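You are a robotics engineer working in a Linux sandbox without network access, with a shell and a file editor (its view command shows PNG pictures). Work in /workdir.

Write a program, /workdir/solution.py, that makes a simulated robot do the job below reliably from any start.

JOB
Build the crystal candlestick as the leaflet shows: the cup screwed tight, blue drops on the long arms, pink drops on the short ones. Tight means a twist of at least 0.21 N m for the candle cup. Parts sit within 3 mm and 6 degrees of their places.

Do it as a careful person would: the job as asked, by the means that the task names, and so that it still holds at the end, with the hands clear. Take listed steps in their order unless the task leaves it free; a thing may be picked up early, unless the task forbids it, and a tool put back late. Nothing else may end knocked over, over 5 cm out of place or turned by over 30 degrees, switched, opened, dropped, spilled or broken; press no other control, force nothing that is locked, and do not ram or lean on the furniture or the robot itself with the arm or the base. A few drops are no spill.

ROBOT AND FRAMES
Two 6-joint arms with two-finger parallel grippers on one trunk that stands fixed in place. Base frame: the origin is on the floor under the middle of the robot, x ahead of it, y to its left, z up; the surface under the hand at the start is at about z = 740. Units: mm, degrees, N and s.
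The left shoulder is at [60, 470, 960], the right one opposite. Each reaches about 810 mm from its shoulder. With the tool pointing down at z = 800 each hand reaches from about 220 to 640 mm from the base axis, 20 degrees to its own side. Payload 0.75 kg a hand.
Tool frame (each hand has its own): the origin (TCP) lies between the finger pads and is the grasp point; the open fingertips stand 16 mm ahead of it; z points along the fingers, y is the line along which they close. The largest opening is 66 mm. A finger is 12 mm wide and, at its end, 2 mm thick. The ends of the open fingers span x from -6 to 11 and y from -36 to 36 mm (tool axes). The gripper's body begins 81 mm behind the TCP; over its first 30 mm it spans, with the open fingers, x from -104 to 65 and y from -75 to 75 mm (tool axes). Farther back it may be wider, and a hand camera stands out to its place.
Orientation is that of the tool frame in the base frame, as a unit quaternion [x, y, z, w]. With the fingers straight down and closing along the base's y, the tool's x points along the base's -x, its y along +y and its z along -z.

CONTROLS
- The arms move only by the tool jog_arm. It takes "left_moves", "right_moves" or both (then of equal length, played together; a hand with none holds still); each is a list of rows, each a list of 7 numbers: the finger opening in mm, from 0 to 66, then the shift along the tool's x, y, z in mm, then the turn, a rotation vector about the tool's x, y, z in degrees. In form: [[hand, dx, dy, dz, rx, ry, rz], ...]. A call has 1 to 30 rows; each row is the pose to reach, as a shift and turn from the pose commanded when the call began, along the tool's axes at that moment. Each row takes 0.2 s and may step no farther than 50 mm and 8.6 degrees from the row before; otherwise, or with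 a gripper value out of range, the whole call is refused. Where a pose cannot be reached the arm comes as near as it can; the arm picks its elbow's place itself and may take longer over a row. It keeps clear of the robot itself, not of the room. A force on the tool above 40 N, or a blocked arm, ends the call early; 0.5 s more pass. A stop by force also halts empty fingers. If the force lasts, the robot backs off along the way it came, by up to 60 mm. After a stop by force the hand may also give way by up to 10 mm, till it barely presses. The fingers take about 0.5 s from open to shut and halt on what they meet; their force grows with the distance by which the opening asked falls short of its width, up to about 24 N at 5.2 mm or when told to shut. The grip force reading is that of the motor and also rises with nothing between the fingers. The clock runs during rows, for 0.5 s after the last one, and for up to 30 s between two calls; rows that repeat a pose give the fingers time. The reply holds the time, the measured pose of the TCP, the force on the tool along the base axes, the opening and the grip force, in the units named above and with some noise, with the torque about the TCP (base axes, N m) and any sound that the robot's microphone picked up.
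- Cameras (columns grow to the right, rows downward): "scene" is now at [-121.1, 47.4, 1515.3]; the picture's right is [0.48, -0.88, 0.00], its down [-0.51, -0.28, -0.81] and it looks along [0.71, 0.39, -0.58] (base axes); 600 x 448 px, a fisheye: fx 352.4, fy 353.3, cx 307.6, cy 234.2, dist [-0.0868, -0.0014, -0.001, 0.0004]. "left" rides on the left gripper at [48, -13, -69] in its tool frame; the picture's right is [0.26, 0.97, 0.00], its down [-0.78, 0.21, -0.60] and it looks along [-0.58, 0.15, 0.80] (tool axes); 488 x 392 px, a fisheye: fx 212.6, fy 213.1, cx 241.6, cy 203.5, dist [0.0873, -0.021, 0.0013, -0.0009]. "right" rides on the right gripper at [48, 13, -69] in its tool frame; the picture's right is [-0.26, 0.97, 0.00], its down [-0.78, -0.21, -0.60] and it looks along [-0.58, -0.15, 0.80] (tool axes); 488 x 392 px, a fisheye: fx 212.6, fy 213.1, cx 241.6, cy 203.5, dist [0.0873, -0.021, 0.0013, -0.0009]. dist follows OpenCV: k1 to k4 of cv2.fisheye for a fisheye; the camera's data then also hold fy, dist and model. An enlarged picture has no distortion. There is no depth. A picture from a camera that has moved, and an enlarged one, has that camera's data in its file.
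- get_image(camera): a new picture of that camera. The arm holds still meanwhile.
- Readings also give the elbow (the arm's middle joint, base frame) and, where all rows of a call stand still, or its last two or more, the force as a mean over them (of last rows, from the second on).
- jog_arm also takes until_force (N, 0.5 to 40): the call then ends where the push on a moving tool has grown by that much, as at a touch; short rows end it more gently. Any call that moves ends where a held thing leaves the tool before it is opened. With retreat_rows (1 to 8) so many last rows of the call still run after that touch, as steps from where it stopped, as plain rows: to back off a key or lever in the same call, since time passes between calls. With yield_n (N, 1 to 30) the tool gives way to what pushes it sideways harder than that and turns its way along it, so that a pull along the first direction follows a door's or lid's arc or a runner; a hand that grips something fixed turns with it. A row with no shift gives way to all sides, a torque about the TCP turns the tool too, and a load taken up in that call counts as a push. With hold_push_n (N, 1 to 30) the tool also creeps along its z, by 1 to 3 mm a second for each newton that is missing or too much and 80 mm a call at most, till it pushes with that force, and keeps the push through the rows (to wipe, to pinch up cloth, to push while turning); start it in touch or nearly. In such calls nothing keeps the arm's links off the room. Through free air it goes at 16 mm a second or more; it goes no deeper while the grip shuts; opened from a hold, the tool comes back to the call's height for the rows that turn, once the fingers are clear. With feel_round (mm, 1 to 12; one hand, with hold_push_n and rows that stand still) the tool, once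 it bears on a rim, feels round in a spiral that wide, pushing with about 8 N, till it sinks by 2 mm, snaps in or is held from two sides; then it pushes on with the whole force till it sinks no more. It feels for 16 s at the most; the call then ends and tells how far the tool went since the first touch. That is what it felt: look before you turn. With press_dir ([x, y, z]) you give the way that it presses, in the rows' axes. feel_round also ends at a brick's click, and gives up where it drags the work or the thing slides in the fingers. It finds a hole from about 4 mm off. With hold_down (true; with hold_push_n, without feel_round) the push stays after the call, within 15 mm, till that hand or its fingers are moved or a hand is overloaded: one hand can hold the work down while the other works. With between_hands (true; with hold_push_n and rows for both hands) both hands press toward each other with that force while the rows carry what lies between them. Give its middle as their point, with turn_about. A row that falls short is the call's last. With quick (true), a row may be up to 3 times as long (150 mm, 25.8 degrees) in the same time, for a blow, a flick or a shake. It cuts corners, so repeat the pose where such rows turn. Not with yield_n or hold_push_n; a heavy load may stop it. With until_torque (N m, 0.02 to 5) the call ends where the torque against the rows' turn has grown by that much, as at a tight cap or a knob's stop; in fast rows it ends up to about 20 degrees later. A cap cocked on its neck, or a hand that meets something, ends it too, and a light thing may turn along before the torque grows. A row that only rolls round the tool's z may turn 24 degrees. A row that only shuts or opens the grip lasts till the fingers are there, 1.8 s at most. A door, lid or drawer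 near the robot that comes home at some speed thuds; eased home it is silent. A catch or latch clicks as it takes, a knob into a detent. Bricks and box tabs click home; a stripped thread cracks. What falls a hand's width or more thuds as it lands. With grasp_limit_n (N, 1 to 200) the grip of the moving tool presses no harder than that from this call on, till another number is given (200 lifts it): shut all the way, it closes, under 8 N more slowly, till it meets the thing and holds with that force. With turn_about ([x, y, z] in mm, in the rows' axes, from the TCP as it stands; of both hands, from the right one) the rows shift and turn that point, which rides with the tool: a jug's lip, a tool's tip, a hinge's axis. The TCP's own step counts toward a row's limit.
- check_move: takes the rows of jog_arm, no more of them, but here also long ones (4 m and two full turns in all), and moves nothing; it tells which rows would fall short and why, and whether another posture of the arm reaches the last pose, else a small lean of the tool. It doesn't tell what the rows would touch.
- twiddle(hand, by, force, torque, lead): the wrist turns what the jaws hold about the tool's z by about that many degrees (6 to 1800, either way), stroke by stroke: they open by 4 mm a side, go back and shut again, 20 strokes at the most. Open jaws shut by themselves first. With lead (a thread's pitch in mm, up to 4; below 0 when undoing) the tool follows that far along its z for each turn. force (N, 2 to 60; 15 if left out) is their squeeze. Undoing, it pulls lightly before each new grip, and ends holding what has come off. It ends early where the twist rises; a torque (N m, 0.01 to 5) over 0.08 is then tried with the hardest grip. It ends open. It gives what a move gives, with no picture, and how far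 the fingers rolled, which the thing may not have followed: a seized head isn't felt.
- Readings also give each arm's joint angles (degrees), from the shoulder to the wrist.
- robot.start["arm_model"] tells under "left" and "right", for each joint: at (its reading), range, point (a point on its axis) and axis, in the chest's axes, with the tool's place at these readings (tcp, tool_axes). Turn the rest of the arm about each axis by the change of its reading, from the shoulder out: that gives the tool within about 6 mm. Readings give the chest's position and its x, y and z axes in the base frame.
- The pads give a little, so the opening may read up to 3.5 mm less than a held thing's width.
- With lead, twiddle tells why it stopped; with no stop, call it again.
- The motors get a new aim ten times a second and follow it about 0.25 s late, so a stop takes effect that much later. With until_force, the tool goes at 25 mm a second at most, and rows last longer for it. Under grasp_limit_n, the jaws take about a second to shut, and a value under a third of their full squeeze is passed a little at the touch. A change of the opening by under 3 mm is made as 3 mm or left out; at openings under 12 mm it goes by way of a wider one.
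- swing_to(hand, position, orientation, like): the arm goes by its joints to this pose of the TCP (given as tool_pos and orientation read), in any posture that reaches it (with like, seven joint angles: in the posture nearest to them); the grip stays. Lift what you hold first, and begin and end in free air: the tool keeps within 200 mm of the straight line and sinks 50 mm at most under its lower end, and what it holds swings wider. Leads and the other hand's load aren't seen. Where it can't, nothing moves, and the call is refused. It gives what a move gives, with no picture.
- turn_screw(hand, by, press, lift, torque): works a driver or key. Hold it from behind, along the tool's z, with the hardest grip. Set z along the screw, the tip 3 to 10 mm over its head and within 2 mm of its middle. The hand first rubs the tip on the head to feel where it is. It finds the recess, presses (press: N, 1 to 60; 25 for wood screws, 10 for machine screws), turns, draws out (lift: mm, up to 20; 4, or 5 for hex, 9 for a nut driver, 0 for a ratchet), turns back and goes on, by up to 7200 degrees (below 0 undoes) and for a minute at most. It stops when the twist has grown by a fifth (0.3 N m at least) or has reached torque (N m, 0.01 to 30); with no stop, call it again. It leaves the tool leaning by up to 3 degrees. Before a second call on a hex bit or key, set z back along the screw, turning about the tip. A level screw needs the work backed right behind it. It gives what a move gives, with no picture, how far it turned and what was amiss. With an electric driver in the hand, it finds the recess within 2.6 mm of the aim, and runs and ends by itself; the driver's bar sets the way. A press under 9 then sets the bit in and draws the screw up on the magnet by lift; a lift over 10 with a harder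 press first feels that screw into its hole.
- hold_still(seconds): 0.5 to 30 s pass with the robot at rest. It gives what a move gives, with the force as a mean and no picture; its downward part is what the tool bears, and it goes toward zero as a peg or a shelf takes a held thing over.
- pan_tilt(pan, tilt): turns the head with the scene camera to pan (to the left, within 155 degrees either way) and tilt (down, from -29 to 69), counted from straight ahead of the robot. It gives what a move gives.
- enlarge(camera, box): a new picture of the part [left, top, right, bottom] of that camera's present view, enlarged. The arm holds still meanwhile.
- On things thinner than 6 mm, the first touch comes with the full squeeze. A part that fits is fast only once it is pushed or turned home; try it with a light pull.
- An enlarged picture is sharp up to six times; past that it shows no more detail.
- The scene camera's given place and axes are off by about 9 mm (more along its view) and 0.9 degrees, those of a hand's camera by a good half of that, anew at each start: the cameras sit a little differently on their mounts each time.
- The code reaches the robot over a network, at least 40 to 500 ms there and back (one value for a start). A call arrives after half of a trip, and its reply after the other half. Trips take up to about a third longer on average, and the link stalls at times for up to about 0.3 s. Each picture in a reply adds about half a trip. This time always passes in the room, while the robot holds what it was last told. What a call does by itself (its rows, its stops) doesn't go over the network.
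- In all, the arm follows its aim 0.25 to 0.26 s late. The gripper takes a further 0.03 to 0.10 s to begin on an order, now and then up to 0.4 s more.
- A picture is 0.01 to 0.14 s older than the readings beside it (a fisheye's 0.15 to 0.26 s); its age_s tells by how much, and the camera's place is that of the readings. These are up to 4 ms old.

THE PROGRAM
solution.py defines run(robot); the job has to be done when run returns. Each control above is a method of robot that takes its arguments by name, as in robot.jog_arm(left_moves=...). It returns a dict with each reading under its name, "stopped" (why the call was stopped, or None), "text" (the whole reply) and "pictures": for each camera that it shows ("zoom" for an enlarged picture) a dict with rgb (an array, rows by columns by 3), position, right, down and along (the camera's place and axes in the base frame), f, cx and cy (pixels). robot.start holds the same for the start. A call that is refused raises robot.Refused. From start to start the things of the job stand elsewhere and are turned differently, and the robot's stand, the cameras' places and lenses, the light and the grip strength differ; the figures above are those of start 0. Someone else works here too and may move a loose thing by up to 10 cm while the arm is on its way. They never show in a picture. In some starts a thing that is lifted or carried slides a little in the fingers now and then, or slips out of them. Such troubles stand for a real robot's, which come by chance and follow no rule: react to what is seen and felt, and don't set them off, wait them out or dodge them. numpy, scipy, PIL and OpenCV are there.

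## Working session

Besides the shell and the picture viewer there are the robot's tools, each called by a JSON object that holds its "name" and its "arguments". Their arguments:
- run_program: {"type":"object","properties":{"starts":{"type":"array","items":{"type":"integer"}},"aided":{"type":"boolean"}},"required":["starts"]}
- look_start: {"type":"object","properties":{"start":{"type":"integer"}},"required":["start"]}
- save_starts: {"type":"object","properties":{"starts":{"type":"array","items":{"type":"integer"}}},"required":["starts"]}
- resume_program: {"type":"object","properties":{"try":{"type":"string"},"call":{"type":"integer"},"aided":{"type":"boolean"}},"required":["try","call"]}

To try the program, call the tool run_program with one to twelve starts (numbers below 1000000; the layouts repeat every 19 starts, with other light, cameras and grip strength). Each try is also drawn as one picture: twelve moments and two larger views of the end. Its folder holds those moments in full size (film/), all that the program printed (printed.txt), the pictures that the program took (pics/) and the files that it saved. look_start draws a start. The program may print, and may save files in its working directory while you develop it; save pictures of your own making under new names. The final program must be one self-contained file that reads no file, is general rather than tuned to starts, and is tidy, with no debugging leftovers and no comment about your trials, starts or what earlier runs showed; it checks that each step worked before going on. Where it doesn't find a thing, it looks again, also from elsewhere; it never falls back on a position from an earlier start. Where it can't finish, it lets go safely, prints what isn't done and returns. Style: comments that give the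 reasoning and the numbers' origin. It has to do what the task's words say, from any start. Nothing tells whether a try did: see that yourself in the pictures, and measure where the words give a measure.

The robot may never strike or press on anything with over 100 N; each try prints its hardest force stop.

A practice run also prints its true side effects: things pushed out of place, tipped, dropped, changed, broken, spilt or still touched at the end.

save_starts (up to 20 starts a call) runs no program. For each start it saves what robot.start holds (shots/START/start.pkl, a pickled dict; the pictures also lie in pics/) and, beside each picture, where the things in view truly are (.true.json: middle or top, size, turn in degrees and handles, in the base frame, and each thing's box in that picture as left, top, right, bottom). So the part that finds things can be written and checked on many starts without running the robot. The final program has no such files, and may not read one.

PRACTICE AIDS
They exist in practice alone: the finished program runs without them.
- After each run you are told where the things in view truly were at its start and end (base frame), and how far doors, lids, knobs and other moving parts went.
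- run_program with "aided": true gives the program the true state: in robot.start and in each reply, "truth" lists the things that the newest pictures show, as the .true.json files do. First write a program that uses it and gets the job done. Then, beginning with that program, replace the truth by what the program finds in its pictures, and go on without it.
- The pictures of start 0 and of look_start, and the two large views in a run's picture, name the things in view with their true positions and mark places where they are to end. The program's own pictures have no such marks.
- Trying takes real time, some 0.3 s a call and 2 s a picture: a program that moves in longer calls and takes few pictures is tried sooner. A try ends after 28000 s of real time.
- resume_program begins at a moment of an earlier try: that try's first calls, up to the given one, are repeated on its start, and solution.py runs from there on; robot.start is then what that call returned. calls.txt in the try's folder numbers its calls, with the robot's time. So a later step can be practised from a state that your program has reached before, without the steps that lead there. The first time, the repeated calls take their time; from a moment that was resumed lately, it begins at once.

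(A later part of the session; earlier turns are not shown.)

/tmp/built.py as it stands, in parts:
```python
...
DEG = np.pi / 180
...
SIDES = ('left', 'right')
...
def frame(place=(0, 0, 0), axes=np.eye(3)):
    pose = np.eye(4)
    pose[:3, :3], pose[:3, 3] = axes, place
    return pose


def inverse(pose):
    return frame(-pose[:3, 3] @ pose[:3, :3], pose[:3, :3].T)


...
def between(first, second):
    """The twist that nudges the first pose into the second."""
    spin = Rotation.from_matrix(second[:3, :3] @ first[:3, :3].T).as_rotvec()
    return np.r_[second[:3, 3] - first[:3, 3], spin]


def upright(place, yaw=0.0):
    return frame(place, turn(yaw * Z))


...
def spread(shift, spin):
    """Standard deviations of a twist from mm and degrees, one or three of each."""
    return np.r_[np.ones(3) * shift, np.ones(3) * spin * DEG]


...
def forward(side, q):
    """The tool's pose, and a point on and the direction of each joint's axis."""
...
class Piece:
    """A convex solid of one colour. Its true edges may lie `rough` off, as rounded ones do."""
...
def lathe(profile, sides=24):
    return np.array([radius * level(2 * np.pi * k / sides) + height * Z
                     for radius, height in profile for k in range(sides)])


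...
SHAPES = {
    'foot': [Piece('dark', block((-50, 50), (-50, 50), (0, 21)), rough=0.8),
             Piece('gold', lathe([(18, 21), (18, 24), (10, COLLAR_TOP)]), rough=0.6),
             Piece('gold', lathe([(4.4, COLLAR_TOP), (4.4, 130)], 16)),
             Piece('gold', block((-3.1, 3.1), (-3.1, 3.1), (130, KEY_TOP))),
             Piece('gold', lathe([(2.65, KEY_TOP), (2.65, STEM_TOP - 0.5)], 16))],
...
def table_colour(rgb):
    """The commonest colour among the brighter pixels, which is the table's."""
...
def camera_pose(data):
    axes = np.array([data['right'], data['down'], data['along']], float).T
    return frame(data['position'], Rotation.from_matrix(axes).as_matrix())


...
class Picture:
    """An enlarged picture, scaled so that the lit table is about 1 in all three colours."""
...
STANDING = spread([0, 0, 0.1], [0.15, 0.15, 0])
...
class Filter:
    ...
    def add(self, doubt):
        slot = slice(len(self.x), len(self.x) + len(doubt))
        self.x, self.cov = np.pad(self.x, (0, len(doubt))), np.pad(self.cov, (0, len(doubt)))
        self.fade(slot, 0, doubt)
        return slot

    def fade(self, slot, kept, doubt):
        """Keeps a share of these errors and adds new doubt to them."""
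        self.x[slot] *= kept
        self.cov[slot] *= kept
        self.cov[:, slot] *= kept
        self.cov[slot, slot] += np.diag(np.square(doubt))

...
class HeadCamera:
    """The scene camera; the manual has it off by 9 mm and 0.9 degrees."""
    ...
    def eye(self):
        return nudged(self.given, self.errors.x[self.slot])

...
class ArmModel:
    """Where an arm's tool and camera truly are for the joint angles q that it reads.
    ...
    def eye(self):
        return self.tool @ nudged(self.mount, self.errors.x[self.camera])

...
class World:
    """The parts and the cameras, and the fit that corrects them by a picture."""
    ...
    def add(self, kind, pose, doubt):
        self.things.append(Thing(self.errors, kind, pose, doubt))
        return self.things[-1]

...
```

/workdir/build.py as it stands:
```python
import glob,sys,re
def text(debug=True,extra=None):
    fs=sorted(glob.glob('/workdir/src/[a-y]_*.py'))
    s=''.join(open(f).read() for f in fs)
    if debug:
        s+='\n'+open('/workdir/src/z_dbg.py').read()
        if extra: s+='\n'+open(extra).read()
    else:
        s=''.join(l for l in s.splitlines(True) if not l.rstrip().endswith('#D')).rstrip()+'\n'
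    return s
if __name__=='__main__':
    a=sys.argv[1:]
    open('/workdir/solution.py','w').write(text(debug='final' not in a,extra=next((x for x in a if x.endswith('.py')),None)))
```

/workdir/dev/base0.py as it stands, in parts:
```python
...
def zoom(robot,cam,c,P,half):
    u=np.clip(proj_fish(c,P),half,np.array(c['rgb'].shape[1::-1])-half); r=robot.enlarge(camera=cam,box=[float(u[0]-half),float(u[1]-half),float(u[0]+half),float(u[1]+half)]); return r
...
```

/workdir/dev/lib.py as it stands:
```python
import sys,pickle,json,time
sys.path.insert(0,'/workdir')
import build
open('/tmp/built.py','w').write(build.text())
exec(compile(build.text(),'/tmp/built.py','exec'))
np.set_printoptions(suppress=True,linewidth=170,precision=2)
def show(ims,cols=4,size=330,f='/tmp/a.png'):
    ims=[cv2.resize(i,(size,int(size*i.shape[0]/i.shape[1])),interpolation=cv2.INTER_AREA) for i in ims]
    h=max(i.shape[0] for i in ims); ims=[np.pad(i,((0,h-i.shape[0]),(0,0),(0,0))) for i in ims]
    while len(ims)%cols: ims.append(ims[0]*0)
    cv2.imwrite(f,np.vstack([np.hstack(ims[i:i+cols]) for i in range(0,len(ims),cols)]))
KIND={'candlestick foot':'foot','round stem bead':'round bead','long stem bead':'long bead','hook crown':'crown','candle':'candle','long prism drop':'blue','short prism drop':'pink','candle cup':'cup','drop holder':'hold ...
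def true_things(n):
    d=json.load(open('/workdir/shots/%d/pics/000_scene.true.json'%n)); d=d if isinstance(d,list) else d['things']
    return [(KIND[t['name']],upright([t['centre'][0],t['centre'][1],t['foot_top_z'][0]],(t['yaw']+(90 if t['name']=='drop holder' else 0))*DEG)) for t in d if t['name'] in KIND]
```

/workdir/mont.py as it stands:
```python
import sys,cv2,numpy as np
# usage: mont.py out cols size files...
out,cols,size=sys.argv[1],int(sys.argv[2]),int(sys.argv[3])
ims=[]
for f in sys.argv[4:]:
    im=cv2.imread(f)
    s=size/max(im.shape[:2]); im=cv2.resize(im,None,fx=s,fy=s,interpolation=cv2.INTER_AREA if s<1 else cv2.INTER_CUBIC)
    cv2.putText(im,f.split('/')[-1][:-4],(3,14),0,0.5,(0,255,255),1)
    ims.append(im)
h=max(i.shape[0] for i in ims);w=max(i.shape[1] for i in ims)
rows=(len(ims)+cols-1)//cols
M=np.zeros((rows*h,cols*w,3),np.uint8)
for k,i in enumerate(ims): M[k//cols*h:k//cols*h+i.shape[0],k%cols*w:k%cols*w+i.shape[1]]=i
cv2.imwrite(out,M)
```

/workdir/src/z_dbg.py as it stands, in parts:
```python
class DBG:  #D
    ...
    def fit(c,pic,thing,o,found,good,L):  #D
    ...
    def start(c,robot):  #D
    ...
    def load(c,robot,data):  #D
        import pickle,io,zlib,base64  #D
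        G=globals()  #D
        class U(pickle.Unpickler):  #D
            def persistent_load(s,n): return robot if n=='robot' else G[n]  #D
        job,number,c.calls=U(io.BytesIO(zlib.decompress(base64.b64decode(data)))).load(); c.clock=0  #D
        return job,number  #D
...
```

```bash
cd /workdir && cut -c1-170 runs/012_start0/log.txt
```

```text
== call 0 t 0 MARK find the parts 0
survey foot 0.92 [539. -30. 740.]
survey crown 0.57 [497. 290. 740.]
survey round bead 1.0 [624.  81. 740.]
survey long bead 0.97 [ 372. -221.  740.]
survey candle 1.0 [408.  34. 740.]
survey cup 1.0 [464.  61. 740.]
survey blue row 0.88 [ 568. -134.  740.]
survey pink row 0.89 [ 525. -222.  740.]
table from 280.0 to [855. 665. 685. 700. 710. 720. 730. 735. 735.]
   fit#1 left fingers n182 found 0.94 col 1.00 mah 1.4  [ 3.1  2.4  0.3 -0.3  0.1 -0. ] 
   fit#2 left crown n451 found 0.87 col 0.89 mah 2.0  [-9.1  4.9 -0.7 -1.  -0.2 -3.1]  err [ 1.4 -2.1  0. ] yaw -0 tilt 0/0
   fit#3 left round bead n59 found 0.95 col 1.00 mah 3.3  [-6.3  0.7 11.6 -0.3  2.4 -1.8]  err [ 2.6 -7.  -0. ] yaw 39 tilt 0/0
   fit#4 left fingers n184 found 0.98 col 0.99 mah 0.5  [ 0.  -0.   0.3 -0.  -0.   0.1] 
   fit#5 left foot n308 found 0.89 col 0.89 mah 1.3  [ 1.3 -0.4  0.7  0.1 -0.5 -0.2]  err [-0.8 -3.8 -0.5] yaw -0 tilt 0/0
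   fit#6 left blue row n206 found 0.96 col 0.88 mah 1.5  [ 0.1  0.7 -1.6 -0.1 -0.1  0.2] 
   fit#7 left pink row n125 found 0.91 col 0.85 mah 0.8  [ 0.6  0.5 -0.5 -0.1  0.   0. ] 
   fit#8 left crown n553 found 0.99 col 0.94 mah 1.2  [ 0.8 -1.9 -0.7  0.3 -0.3  0. ]  err [-0.1 -2.2  0. ] yaw -0 tilt 0/0
   fit#9 left crown n566 found 0.97 col 0.97 mah 6.8  [ 0.2 -1.6 -4.   0.1  0.   0.4]  err [-1.8 -1.5  0. ] yaw -0 tilt 0/0
   fit#10 left foot n322 found 0.95 col 0.97 mah 0.7  [ 0.1  0.5  1.  -0.2  0.   0.1]  err [-2.6 -3.  -0.5] yaw -0 tilt 0/0
   fit#11 left blue row n249 found 1.00 col 1.00 mah 1.8  [ 0.1  0.1 -1.5  0.   0.1 -0.1] 
   fit#12 left pink row n114 found 0.97 col 0.91 mah 1.3  [ 0.5  0.6 -1.1 -0.1  0.1 -0. ] 
zeros [ 0.5  0.1  0.2 -2.5  1.6  0.1] camera [ 1.  -3.6  0.8  0.   0.3 -0.1]
   fit#13 right fingers n161 found 0.91 col 1.00 mah 13.8  [ 7.3  0.6 10.7 -0.2  0.1 -0.2] 
   fit#14 right pink row n43 found 0.88 col 0.67 mah 5.3  [13.6 -6.5 -4.5  0.2 -2.6  6.6] 
   fit#15 right blue row n158 found 1.00 col 0.74 mah 8.2  [-1.4 -0.1  2.1 -0.5  0.4  0.6] 
   fit#16 right foot n321 found 0.97 col 0.90 mah 8.3  [-0.  -1.9 -0.6  1.2  0.1 -0.5]  err [-1.7 -3.2 -0.5] yaw -0 tilt 0/0
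   fit#17 right fingers n187 found 0.98 col 1.00 mah 1.8  [ 0.1 -0.1  0.7 -0.1 -0.  -0. ] 
   fit#18 right foot n303 found 0.99 col 0.94 mah 1.5  [-1.3 -3.6  0.9  0.4  0.  -0.8]  err [-2.3 -3.2 -0.5] yaw -0 tilt 0/0
   fit#19 right blue row n299 found 0.95 col 0.97 mah 0.8  [-0.2  0.1 -0.4  0.1 -0.2 -0.2] 
   fit#20 right pink row n135 found 0.93 col 0.93 mah 4.6  [ 0.4  0.1  1.1  0.1 -0.1 -0.1] 
   fit#21 right blue row n165 found 0.98 col 0.80 mah 1.2  [-1.1  1.2  0.2  0.1  0.1 -0.1] 
   fit#22 right foot n343 found 0.97 col 0.96 mah 4.0  [ 0.8 -0.2  1.1 -0.1  0.3 -0. ]  err [-1.6 -2.6 -0.5] yaw -0 tilt 0/0
   fit#23 right round bead n121 found 0.99 col 1.00 mah 10.9  [-0.2 -3.2 15.8 -0.3 -0.9  0.2]  err [-0.5 -2.7  0. ] yaw 36 tilt 0/0
   fit#24 right pink row n160 found 0.92 col 0.80 mah 2.0  [ 0.8  0.6 -1.4  0.  -0.1  0.1] 
   fit#25 right blue row n203 found 0.97 col 0.78 mah 2.1  [-0.3 -0.3  0.6 -0.1  0.1 -0.3] 
   fit#26 right foot n324 found 0.96 col 0.96 mah 3.0  [-0.2 -0.5 -0.8  0.1  0.1 -0.1]  err [-1.5 -2.8 -0.5] yaw -0 tilt 0/0
   fit#27 right pink row n119 found 0.98 col 0.65 mah 5.1  [-1.2  1.2  1.8 -0.3  0.  -0.1] 
   fit#28 right blue row n296 found 0.98 col 0.90 mah 33.8  [ 0.7 -1.  -2.7  0.7  0.1 -0.1] 
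   fit#29 right foot n307 found 0.96 col 0.89 mah 1.9  [ 0.3  0.2  0.5 -0.   0.   0.3]  err [-1.1 -2.8 -0.5] yaw -0 tilt 0/0
zeros [ 0.7 -0.1  0.1 -3.5 -0.5 -3.7] camera [ 8.4 -5.4 -8.7 -0.2  0.1  0.1]
== call 53 t 73 MARK stand the foot within reach 1
site [365.  55. 740.] cost 10.8 left 515.0 right 607.2 ['candle', 'cup']
== call 53 t 73 take candle left tilt 0.0
   fit#30 left candle n186 found 0.98 col 0.74 mah 4.5  [-4.5  0.4  2.2  0.2 -2.4  2.6]  err [-0.2 -6.1  0.5] yaw 1 tilt 0/0
   fit#31 left candle n236 found 0.03 col 0.33 mah 0.2 REJECTED [ 0.1 -0.1  0.5 -0.  -0.   0. ] 
   fit#32 left candle n156 found 0.95 col 0.73 mah 2.6  [ 2.6 -1.9 -1.7  0.4  0.2 -0.1]  err [-0.9 -2.8  0.5] yaw 1 tilt 0/0
   fit#33 left candle n235 found 0.89 col 0.64 mah 3.6  [ 0.2 -0.1 -0.6  0.2 -0.2  0.3]  err [-0.9 -2.8  0.5] yaw 1 tilt 0/0
      settled 3 [ 0.2  0.5  0.5 -0.  -0.1 -0.6]
   width 19.1
== call 66 t 94 set down candle
   fit#34 left candle n191 found 0.98 col 0.64 mah 5.4  [ 0.1  2.1 -0.8  0.3 -0.   0.6]  err [ 0.5 -2.9  1.3] yaw 1 tilt 0/1
   fit#35 left candle n189 found 0.94 col 0.66 mah 6.4  [-0.5  3.  -2.   0.3 -0.5  0.4]  err [ 0.4 -3.2  0.5] yaw -0 tilt 0/0
== call 73 t 102 take cup left tilt 20.0
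   fit#36 left cup n201 found 0.69 col 0.85 mah 1.4  [-1.1 -2.2  0.4  0.   0.1 -0. ]  err [-4.3 -1.   0.5] yaw -20 tilt 0/0
   fit#37 left cup n253 found 0.69 col 0.84 mah 8.2  [ 0.3  0.9  1.1  0.   0.6 -0.5]  err [-3.7 -1.3  0.5] yaw -20 tilt 0/0
   fit#38 left cup n257 found 0.74 col 0.93 mah 3.4  [-0.2  0.   1.7  0.1  0.7 -0.6]  err [-3.4 -1.6  0.5] yaw -19 tilt 0/0
      settled 1 [-0.8 -0.3  0.1 -0.   0.1  0.8]
   width 28.1
== call 82 t 113 set down cup
   fit#39 left cup n220 found 0.71 col 0.98 mah 0.8  [-0.1  0.9  0.4  1.1  0.4 -0.3]  err [-3.4 -1.7 -1.4] yaw -20 tilt 1/0
   fit#40 left cup n211 found 0.71 col 0.85 mah 0.6  [ 0.3 -1.  -0.1  0.1  0.7 -0.5]  err [-3.8 -1.2  0.5] yaw -19 tilt 0/0
== call 89 t 122 take foot right tilt 30.0
   fit#41 right foot n305 found 0.87 col 0.91 mah 0.4  [ 1.5 -0.2  0.3 -0.1  0.1 -0. ]  err [-2.7 -1.3 -0.5] yaw -0 tilt 0/0
   fit#42 right foot n275 found 0.77 col 0.94 mah 10.3  [-1.8 -0.8  0.4  0.1  0.1  0. ]  err [-2.3 -2.2 -0.5] yaw -0 tilt 0/0
   fit#43 right foot n314 found 0.84 col 0.94 mah 2.2  [-0.1  0.2  0.7  0.   0.2  0.1]  err [-1.8 -1.9 -0.5] yaw -0 tilt 0/0
      settled 3 [-1.1  0.7 -0.5  0.1  0.3 -0.3]
   width 8.6
== call 101 t 142 set down foot
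   fit#44 right foot n291 found 0.91 col 0.99 mah 22.4  [ 0.2  0.4  4.7 -1.8 -0.3  0.3]  err [-0.6  0.5 -1. ] yaw -0 tilt 1/0
   fit#45 right foot n307 found 0.94 col 0.95 mah 1.9  [-2.1 -0.6 -1.9 -0.3 -1.5  0.5]  err [ 0.2 -1.6 -0.5] yaw 0 tilt 0/0
== call 108 t 152 MARK put on the round bead 2
== call 108 t 152 SETBACK no place to set the round bead aside
   fit#46 scene foot n140 found 0.94 col 0.96 mah 1.6  [-0.3  1.8 -4.5  0.   0.1  0. ]  err [-2.6 -1.1 -0.5] yaw 0 tilt 0/0
   fit#47 scene crown n234 found 0.96 col 0.60 mah 0.0  [ 0.1 -0.1 -0.2  0.  -0.2 -0.1]  err [-1.4 -0.3 -0. ] yaw 0 tilt 0/0
   fit#48 scene round bead n28 found 1.00 col 1.00 mah 8.8  [-4.9 -1.7 62.3 -0.  -0.  -0. ]  err [-0.5 -1.3  0. ] yaw 35 tilt 0/0
   fit#49 scene long bead n30 found 0.90 col 1.00 mah 2.3  [ 7.5  5.4 30.3  0.   2.1  2.2]  err [-0.5 -1.4 -0. ] yaw 25 tilt 0/0
   fit#50 scene candle n29 found 1.00 col 1.00 mah 0.8  [-2.3  0.5  3.9 -0.1 -0.8 -0.8]  err [ 0.2 -1.1  0.5] yaw 0 tilt 0/0
   fit#51 scene cup n24 found 0.92 col 1.00 mah 1.0  [-1.3 -1.9 11.1  0.   0.1  0.1]  err [-1.5 -0.9  0.5] yaw -19 tilt 0/0
== call 111 t 159 SETBACK no place to set the round bead aside
   fit#52 scene foot n141 found 0.95 col 0.96 mah 0.6  [ 0.1 -0.3 -2.2  0.   0.  -0. ]  err [-2.9 -1.2 -0.5] yaw 0 tilt 0/0
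   fit#53 scene crown n234 found 0.96 col 0.60 mah 0.0  [ 0.  -0.  -0.3  0.  -0.   0. ]  err [-1.5 -0.3 -0. ] yaw 0 tilt 0/0
   fit#54 scene round bead n28 found 1.00 col 1.00 mah 8.8  [-4.4 -1.3 62.  -0.   0.1  0.1]  err [-0.5 -1.5  0. ] yaw 35 tilt 0/0
   fit#55 scene long bead n30 found 0.90 col 1.00 mah 2.1  [ 8.   5.6 30.7  0.   0.8  0.7]  err [-0.6 -1.5 -0. ] yaw 24 tilt 0/0
   fit#56 scene candle n29 found 1.00 col 1.00 mah 0.8  [-0.5  0.2  4.2 -0.1 -1.5 -1.6]  err [ 0.1 -1.1  0.5] yaw 3 tilt 0/0
   fit#57 scene cup n24 found 0.96 col 1.00 mah 0.4  [-1.7 -0.2 10.   0.   0.2  0.1]  err [-1.3 -0.9  0.5] yaw -20 tilt 0/0
== call 113 t 159 SETBACK no place to set the round bead aside
```

```bash
cd /workdir/runs/012_start0 && python3 ../../mont.py /tmp/a.png 4 380 f030.jpg f031.jpg f033.jpg f034.jpg f036.jpg f038.jpg f039.jpg f044.jpg
```

```text
(no output)
```

View /tmp/a.png

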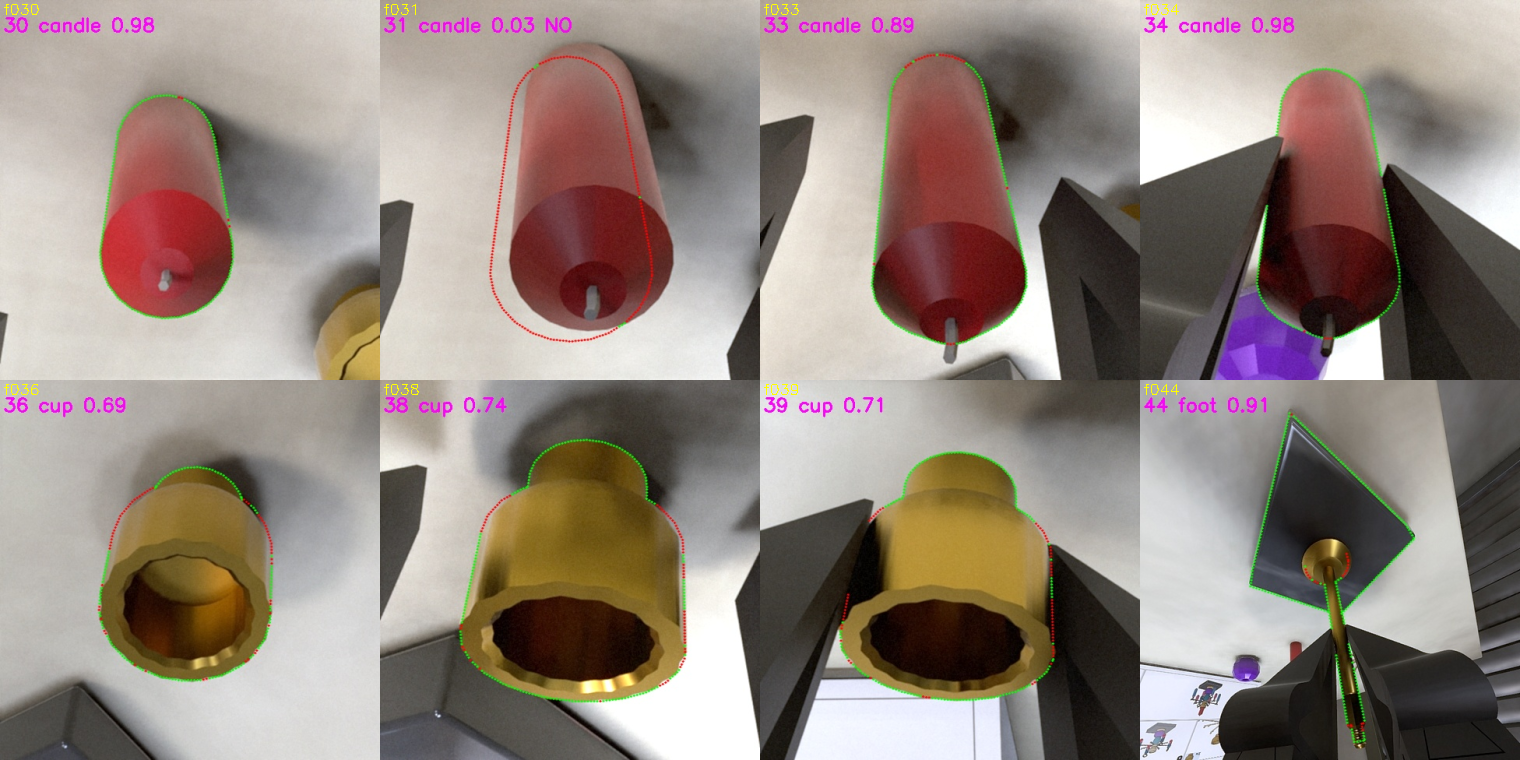

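```bash
cd /workdir && cat runs/012_start0/pics/055_zoom.json; echo; sed -n 53,100p runs/012_start0/calls.txt | tr '\n' ';'; python3 - <<'E'
exec(open('/workdir/dev/lib.py').read())
M=pickle.load(open('/workdir/runs/012_start0/moves.pkl','rb'))
S=pickle.load(open('/workdir/shots/0/start.pkl','rb'))
calls=[l.split() for l in open('/workdir/runs/012_start0/calls.txt')]
W=World(); A={s:ArmModel(W.errors,s,S) for s in SIDES}; k=-1
for c in calls:
    if c[3]=='jog_arm': k+=1; fresh=True
    elif c[3]=='enlarge' and k>=0 and k<len(M) and fresh:
        fresh=False
        d=json.load(open('/workdir/runs/012_start0/pics/%03d_zoom.json'%int(c[0]))); m=M[k]
        T=camera_pose(d)@inverse(A[m['side']].mount)
        print(c[0],m['side'],m['n'],between(forward(m['side'],m['q'])[0],T)/spread(1,1),d.get('age_s'))
E
```

```text
53 73.6 s enlarge;54 79.4 s jog_arm;55 84.7 s jog_arm;56 84.8 s enlarge;57 86.6 s jog_arm;58 86.6 s enlarge;59 86.8 s enlarge;60 88.5 s jog_arm;61 88.6 s enlarge;62 89.5 s jog_arm;63 90.2 s jog_arm;64 91.0 s jog_arm;65 92.4 s jog_arm;66 93.8 s jog_arm;67 96.5 s jog_arm;68 96.6 s enlarge;69 98.2 s jog_arm;70 99.4 s jog_arm;71 100.7 s jog_arm;72 102.5 s jog_arm;73 102.6 s enlarge;74 105.7 s jog_arm;75 105.8 s enlarge;76 107.5 s jog_arm;77 107.6 s enlarge;78 109.2 s jog_arm;79 109.2 s enlarge;80 110.1 s jog_arm;81 111.5 s jog_arm;82 113.0 s jog_arm;83 116.5 s jog_arm;84 116.6 s enlarge;85 118.2 s jog_arm;86 119.3 s jog_arm;87 120.7 s jog_arm;88 122.5 s jog_arm;89 122.5 s enlarge;90 127.8 s jog_arm;91 132.7 s jog_arm;92 132.7 s enlarge;93 134.9 s jog_arm;94 135.0 s enlarge;95 136.5 s jog_arm;96 136.6 s enlarge;97 137.5 s jog_arm;98 138.3 s jog_arm;99 139.1 s jog_arm;100 140.4 s jog_arm;cat: runs/012_start0/pics/055_zoom.json: No such file or directory
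Traceback (most recent call last):
  File "<stdin>", line 10, in <module>
FileNotFoundError: [Errno 2] No such file or directory: '/workdir/runs/012_start0/pics/010_zoom.json'
```

```bash
cd /workdir && ls runs/012_start0/pics | grep json | tr '\n' ' '; f=$(ls runs/012_start0/pics/*zoom.json | tail -1); cat $f | tr -d ' \n'; head -14 runs/012_start0/calls.txt | tr '\n' ';'
```

```text
000_left.json 000_right.json 000_scene.json 002_scene.json 005_zoom.json 006_zoom.json 010_left.json 011_zoom.json 012_zoom.json 013_zoom.json 017_zoom.json 018_zoom.json 019_zoom.json 020_zoom.json 023_zoom.json 027_zoom.json 029_zoom.json 030_zoom.json 031_zoom.json 037_right.json 038_zoom.json 039_zoom.json 040_zoom.json 041_zoom.json 045_zoom.json 046_zoom.json 047_zoom.json 048_zoom.json 051_zoom.json 052_zoom.json 053_zoom.json 056_zoom.json 057_zoom.json 058_zoom.json 060_zoom.json 061_zoom.json 062_zoom.json 067_zoom.json 069_zoom.json 070_zoom.json 072_zoom.json 081_zoom.json 087_zoom.json 089_zoom.json 091_zoom.json 094_zoom.json 100_zoom.json 105_zoom.json 109_zoom.json 112_zoom.json 114_zoom.json 122_zoom.json 127_zoom.json 130_zoom.json 131_zoom.json 132_zoom.json 133_zoom.json {"position":[-116.6,-0.1,1500.0],"right":[-0.0009,-1.0,0.0],"down":[-0.7071,0.0007,-0.7071],"along":[0.7071,-0.0007,-0.7071],"f":816.4,"cx":57.1,"cy":157.2,"age_s":0.177}1 1.4 s pan_tilt;2 1.5 s get_image;3 3.5 s swing_to;4 5.3 s swing_to;5 5.4 s enlarge;6 5.5 s enlarge;7 14.9 s jog_arm;8 16.3 s jog_arm;9 16.4 s get_image;10 16.5 s enlarge;11 16.8 s enlarge;12 17.1 s enlarge;13 20.6 s jog_arm;14 22.0 s jog_arm;
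```

```bash
cd /workdir && python3 - <<'E'
exec(open('/workdir/dev/lib.py').read())
import glob
M=pickle.load(open('/workdir/runs/012_start0/moves.pkl','rb'))
S=pickle.load(open('/workdir/shots/0/start.pkl','rb'))
calls=[l.split() for l in open('/workdir/runs/012_start0/calls.txt')]
F=sorted(glob.glob('/workdir/runs/012_start0/pics/*zoom.json')); print(len(F),sum(c[3]=='enlarge' for c in calls))
W=World(); A={s:ArmModel(W.errors,s,S) for s in SIDES}; k=-1; j=-1
for c in calls:
    if c[3]=='jog_arm': k+=1; fresh=True
    elif c[3]=='enlarge':
      j+=1
      if k>=0 and k<len(M) and fresh:
        fresh=False
        d=json.load(open(F[j])); m=M[k]
        T=camera_pose(d)@inverse(A[m['side']].mount)
        print(c[0],F[j][-13:-10],m['side'],m['n'],between(forward(m['side'],m['q'])[0],T)/spread(1,1),d.get('age_s'))
E
```

```text
51 51
10 011 left 4 [-0.55 -0.    0.19  0.05 -0.   -0.04] 0.239
15 017 left 4 [-1.02  0.2   0.    0.03  0.16 -0.03] 0.239
20 023 left 19 [ 0.26  0.26  0.08 -0.01 -0.02 -0.1 ] 0.235
23 027 left 14 [-1.55  1.56  0.16 -0.   -0.04 -0.22] 0.255
25 029 left 15 [-1.15  0.88  0.4  -0.04 -0.07 -0.11] 0.234
32 038 right 4 [-0.34 -0.24  0.09 -0.02 -0.07 -0.01] 0.239
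38 045 right 4 [-0.04  0.23 -0.11  0.02 -0.01  0.01] 0.252
43 051 right 27 [ 0.1  -0.34 -0.09  0.02  0.03 -0.08] 0.237
47 056 right 27 [-0.08  0.19  0.17  0.14 -0.03 -0.19] 0.246
51 060 right 15 [-0.46 -0.26  0.31  0.14 -0.04 -0.08] 0.238
56 067 left 23 [-0.58 -0.46 -0.33 -0.13  0.01  0.07] 0.243
58 069 left 5 [-0.55  0.2   0.05 -0.02  0.08  0.07] 0.233
61 072 left 4 [-1.11  0.59 -0.62 -0.04  0.14 -0.09] 0.256
68 081 left 10 [-0.57 -0.05  0.08 -0.07  0.12  0.07] 0.259
73 087 left 6 [-0.59 -0.03  0.34  0.   -0.06  0.05] 0.237
75 089 left 8 [-1.13  0.25 -0.26 -0.04  0.13 -0.11] 0.239
77 091 left 5 [-1.17  0.3   0.04 -0.09  0.04  0.02] 0.232
79 094 left 4 [-0.64 -0.41  0.41 -0.08 -0.04 -0.  ] 0.258
84 100 left 14 [-0.65  0.03  0.11 -0.05  0.08 -0.04] 0.238
89 105 left 6 [-0.66  0.07  0.02  0.09  0.05 -0.08] 0.236
92 109 right 21 [-0.13 -0.12  0.25  0.05  0.05 -0.01] 0.24
94 112 right 7 [-0.14 -0.37 -0.11  0.05 -0.04  0.03] 0.231
96 114 right 4 [-0.09 -0.41 -0.21  0.03 -0.02 -0.07] 0.237
```

```bash
cd /workdir && python3 - <<'E'
exec(open('/workdir/dev/lib.py').read())
for n in range(6):
    d=pickle.load(open('/workdir/runs/010_start%d/sv.pkl'%n,'rb'))
    if n==0: print(list(d['tiles'][0].keys()), list(d['scene'].keys())); print(d['start']['left_tool_pos'],d['start']['left_orientation'],{k:v for k,v in d['start']['pictures']['left'].items() if k!='rgb'})
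    W=World()
    print([np.round(between(np.eye(4),ArmModel(W.errors,s,d['start']).mount)/spread(1,1),2) for s in SIDES])
E
python3 - <<'E'
exec(open('/workdir/dev/lib.py').read())
import glob
from scipy.optimize import minimize
DBG.quiet=2
# cup profile from the four close-ups
class Cam(HeadCamera): pass
P=[]
for f,c in (('089',[462,65]),('091',[462,65]),('094',[462,65]),('105',[619,187])):
    d=json.load(open('/workdir/runs/012_start0/pics/%s_zoom.json'%f)); d['rgb']=cv2.imread('/workdir/runs/012_start0/pics/%s_zoom.png'%f)[...,::-1]; P.append((d,c))
white=table_colour(cv2.imread('/workdir/runs/012_start0/pics/010_left.png')[...,::-1].copy())
def score(r0,z0,r1,z1,r2,rough=.05):
    SHAPES['cup']=[Piece('gold',lathe([(r0,0),(r0,z0)])),Piece('gold',lathe([(r0+.5,z0),(r1,z1),(r2,31)]),rough)]
    o=[]
    for d,c in P:
        W=World(); H=HeadCamera(W.errors,d); W.errors.fade(H.slot,0,spread(8,2)); t=W.add('cup',upright([*c,740]),STANDING); pic=Picture(H,d,white)
        W.fit(pic,t,.1); W.errors.fade(H.slot,1,spread(1,.5)); o.append(W.fit(pic,t,.1))
    return np.round(o,2)
for a in [(9.5,9.5,15.1,14,15.1),(9.5,9.5,15.1,15,15.1),(9.5,9.5,14.6,14,15.1),(9.5,9.5,14.6,15,15.1),(9.5,9.5,14.8,15,14.8),(9.5,9.5,14.3,14,15.1),(9.5,9.5,14.3,15,15.1),(9.5,9.5,14.6,16,15.1)]: print(a,score(*a))
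E
```

```text
['stopped', 'text', '2.36 times; it has an f, cx and cy of its own', 'truth', 'pictures'] ['stopped', 'text', 'taken', 'truth', 'pictures']
[341.2, 87.4, 1031.2] [0.002, 1.0, 0.006, -0.006] {'position': array([ 294. ,   75.4, 1100.5]), 'right': array([-0.25,  0.97,  0.02]), 'down': array([0.78, 0.19, 0.59]), 'along': array([ 0.57,  0.16, -0.81]), 'f': 212.6, 'cx': 241.6, 'cy': 203.5, 'fy': 213.1, 'dist': array([ 0.09, -0.02,  0.  , -0.  ]), 'model': 'fisheye', 'age_s': 0.243}
[array([ 47.98, -11.36, -68.87, -31.21, -23.93,  72.47]), array([ 47.54,  12.2 , -69.15, -25.67, -33.32, 100.82])]
[array([ 48.13, -14.03, -68.72, -31.07, -23.95,  72.42]), array([ 48.18,  13.27, -69.31, -25.55, -33.38, 100.81])]
[array([ 49.94, -12.79, -68.59, -31.32, -23.79,  72.54]), array([ 47.38,  13.01, -69.32, -25.76, -33.23, 100.94])]
[array([ 47.59, -14.67, -68.4 , -31.04, -23.93,  72.41]), array([ 48.03,  13.36, -69.18, -25.5 , -33.37, 100.8 ])]
[array([ 48.7 , -10.93, -68.57, -31.16, -23.9 ,  72.35]), array([ 47.28,  12.67, -69.21, -25.71, -33.36, 100.76])]
[array([ 47.22, -14.13, -68.83, -31.07, -23.92,  72.47]), array([ 48.32,  13.17, -69.5 , -25.57, -33.44, 100.79])]
(9.5, 9.5, 15.1, 14, 15.1) [0.59 0.63 0.56 0.63]
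(9.5, 9.5, 15.1, 15, 15.1) [0.66 0.68 0.76 0.7 ]
(9.5, 9.5, 14.6, 14, 15.1) [0.72 0.71 0.8  0.7 ]
(9.5, 9.5, 14.6, 15, 15.1) [0.74 0.74 0.76 0.74]
(9.5, 9.5, 14.8, 15, 14.8) [0.68 0.69 0.75 0.73]
(9.5, 9.5, 14.3, 14, 15.1) [0.75 0.75 0.78 0.74]
(9.5, 9.5, 14.3, 15, 15.1) [0.65 0.71 0.67 0.73]
(9.5, 9.5, 14.6, 16, 15.1) [0.69 0.67 0.7  0.7 ]
```

```bash
cd /workdir && python3 - <<'E'
exec(open('/workdir/dev/lib.py').read())
def P(r,s): return frame(r[s+'_tool_pos'],Rotation.from_quat(r[s+'_orientation']).as_matrix())
for n in range(6):
    d=pickle.load(open('/workdir/runs/010_start%d/sv.pkl'%n,'rb')); r=d['start']
    for s in SIDES:
        F=forward(s,np.delete(r[s+'_joint angles'],2)*DEG)[0]; F2=forward(s,np.delete(d['r'][s+'_joint angles'],2)*DEG)[0]
        print(n,s,'read-fk',between(F,P(r,s))/spread(1,1),'cam in fk',(inverse(F)@camera_pose(r['pictures'][s]))[:3,3],'later',between(F2,P(d['r'],s))/spread(1,1))
L=pickle.load(open('/workdir/runs/009_start0/log.pkl','rb')); print(type(L),len(L),[ (type(x),x.keys() if isinstance(x,dict) else x) for x in (L[0] if not isinstance(L[0],dict) else [L[0]])])
E
```

```text
0 left read-fk [ 0.09 -0.14 -0.19  0.   -0.07 -0.01] cam in fk [ 47.97 -11.5  -68.63] later [ 0.12  0.01 -0.48 -0.01  0.07  0.11]
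0 right read-fk [ 0.15  0.45  0.01  0.06 -0.08 -0.07] cam in fk [ 47.47  12.63 -69.12] later [ 0.06 -0.25  0.42 -0.01 -0.09  0.03]
1 left read-fk [-0.23 -0.13 -0.3   0.02 -0.06  0.07] cam in fk [ 48.41 -14.25 -68.36] later [ 0.03  0.26 -0.07  0.01 -0.03  0.09]
1 right read-fk [ 0.18 -0.22 -0.24  0.05 -0.01 -0.07] cam in fk [ 47.99  13.06 -69.07] later [ 0.44 -0.41  0.21  0.01 -0.22  0.04]
2 left read-fk [ 0.19  0.05  0.21 -0.07 -0.11 -0.02] cam in fk [ 49.89 -12.63 -68.72] later [ 0.36 -0.47 -0.21 -0.05 -0.12 -0.03]
2 right read-fk [ 0.   -0.02 -0.25 -0.07  0.    0.04] cam in fk [ 47.38  13.05 -69.06] later [ 0.09  0.11  0.13 -0.04 -0.13 -0.12]
3 left read-fk [-0.26  0.26 -0.43  0.04 -0.01  0.07] cam in fk [ 47.84 -14.52 -67.94] later [-0.33 -0.09 -0.27 -0.03 -0.09 -0.02]
3 right read-fk [ 0.26  0.11 -0.22 -0.   -0.08 -0.05] cam in fk [ 47.85  13.51 -68.89] later [ 0.17  0.01 -0.09  0.09 -0.05 -0.03]
4 left read-fk [ 0.08 -0.09 -0.03 -0.05 -0.07  0.08] cam in fk [ 48.69 -11.03 -68.49] later [-0.14 -0.12 -0.25 -0.07  0.02  0.02]
4 right read-fk [ 0.14 -0.53  0.02 -0.03 -0.05  0.03] cam in fk [ 47.21  12.15 -69.19] later [ 0.22 -0.01  0.02 -0.04 -0.02 -0.  ]
5 left read-fk [-0.22  0.08 -0.43  0.09 -0.09  0.08] cam in fk [ 47.53 -14.23 -68.3 ] later [ 0.3   0.13  0.24  0.08 -0.1  -0.01]
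5 right read-fk [ 0.64 -0.19  0.08  0.11 -0.1  -0.05] cam in fk [ 47.79  12.89 -69.53] later [ 0.5  -0.14 -0.09 -0.01 -0.01 -0.1 ]
<class 'list'> 68 [(<class 'dict'>, dict_keys(['tag', 'side', 'p', 'R', 'q', 'w', 'cp', 'cR', 'pic', 'truth']))]
```

```bash
cd /workdir && python3 - <<'E'
exec(open('/workdir/dev/lib.py').read())
L=pickle.load(open('/workdir/runs/009_start0/log.pkl','rb'))
for s in SIDES:
    A=[]
    for e in L:
        if e['side']==s:
            q=np.array(e['q']); q=np.delete(q,2) if len(q)==7 else q
            F=forward(s,q*DEG)[0]; R=frame(e['p'],e['R']); C=camera_pose(e['pic'])
            A.append(np.r_[(inverse(F)@C)[:3,3],(inverse(R)@C)[:3,3],Rotation.from_matrix((inverse(F)@C)[:3,:3]).as_rotvec()/DEG])
    A=np.array(A); print(s,len(A),A.mean(0),A.std(0)); print(A[:40:3])
E
```

```text
left 49 [ 48.36 -11.87 -68.79  48.4  -11.81 -68.92 -31.18 -23.96  72.42] [0.6  0.54 0.31 0.51 0.57 0.22 0.05 0.04 0.05]
[[ 48.01 -11.4  -68.42  47.82 -11.32 -68.73 -31.2  -23.91  72.53]
 [ 47.97 -11.54 -68.8   47.77 -11.33 -68.94 -31.21 -23.98  72.49]
 [ 47.64 -11.42 -69.03  47.73 -11.43 -68.89 -31.19 -23.97  72.35]
 [ 48.51 -11.48 -68.79  48.18 -11.26 -69.07 -31.17 -23.97  72.47]
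 [ 48.76 -11.71 -69.16  48.93 -11.9  -68.98 -31.21 -23.94  72.47]
 [ 49.09 -12.29 -68.76  48.95 -11.74 -69.18 -31.08 -23.99  72.4 ]
 [ 48.31 -11.61 -69.05  48.84 -11.73 -69.05 -31.23 -24.07  72.46]
 [ 48.27 -11.79 -68.87  48.47 -11.61 -68.97 -31.15 -23.97  72.46]
 [ 48.86 -11.86 -69.41  48.93 -12.01 -69.15 -31.25 -23.98  72.34]
 [ 47.9  -11.53 -69.    47.82 -11.48 -69.04 -31.2  -23.96  72.39]
 [ 48.68 -12.03 -68.67  48.75 -11.91 -69.04 -31.13 -23.96  72.45]
 [ 48.15 -13.46 -68.44  48.42 -13.72 -68.56 -31.14 -24.03  72.46]
 [ 47.88 -11.69 -68.55  47.93 -11.38 -68.88 -31.26 -23.93  72.44]
 [ 48.97 -12.77 -69.1   49.09 -12.64 -68.81 -31.13 -23.96  72.46]]
right 19 [ 47.6   12.38 -69.1   47.52  12.26 -69.35 -25.72 -33.36 100.86] [0.21 0.24 0.15 0.29 0.14 0.11 0.06 0.04 0.05]
[[ 47.41  12.11 -68.94  47.43  12.19 -69.52 -25.62 -33.32 100.86]
 [ 47.73  12.41 -69.14  47.41  12.17 -69.45 -25.69 -33.34 100.95]
 [ 47.62  11.85 -68.89  47.65  12.28 -69.29 -25.67 -33.36 100.85]
 [ 47.41  12.55 -69.11  47.33  12.14 -69.16 -25.79 -33.37 100.83]
 [ 47.33  12.78 -69.05  47.12  12.54 -69.37 -25.74 -33.35 100.8 ]
 [ 47.72  12.47 -69.1   47.93  12.19 -69.34 -25.77 -33.35 100.83]
 [ 47.58  12.28 -69.34  47.96  12.03 -69.38 -25.8  -33.47 100.89]]
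```

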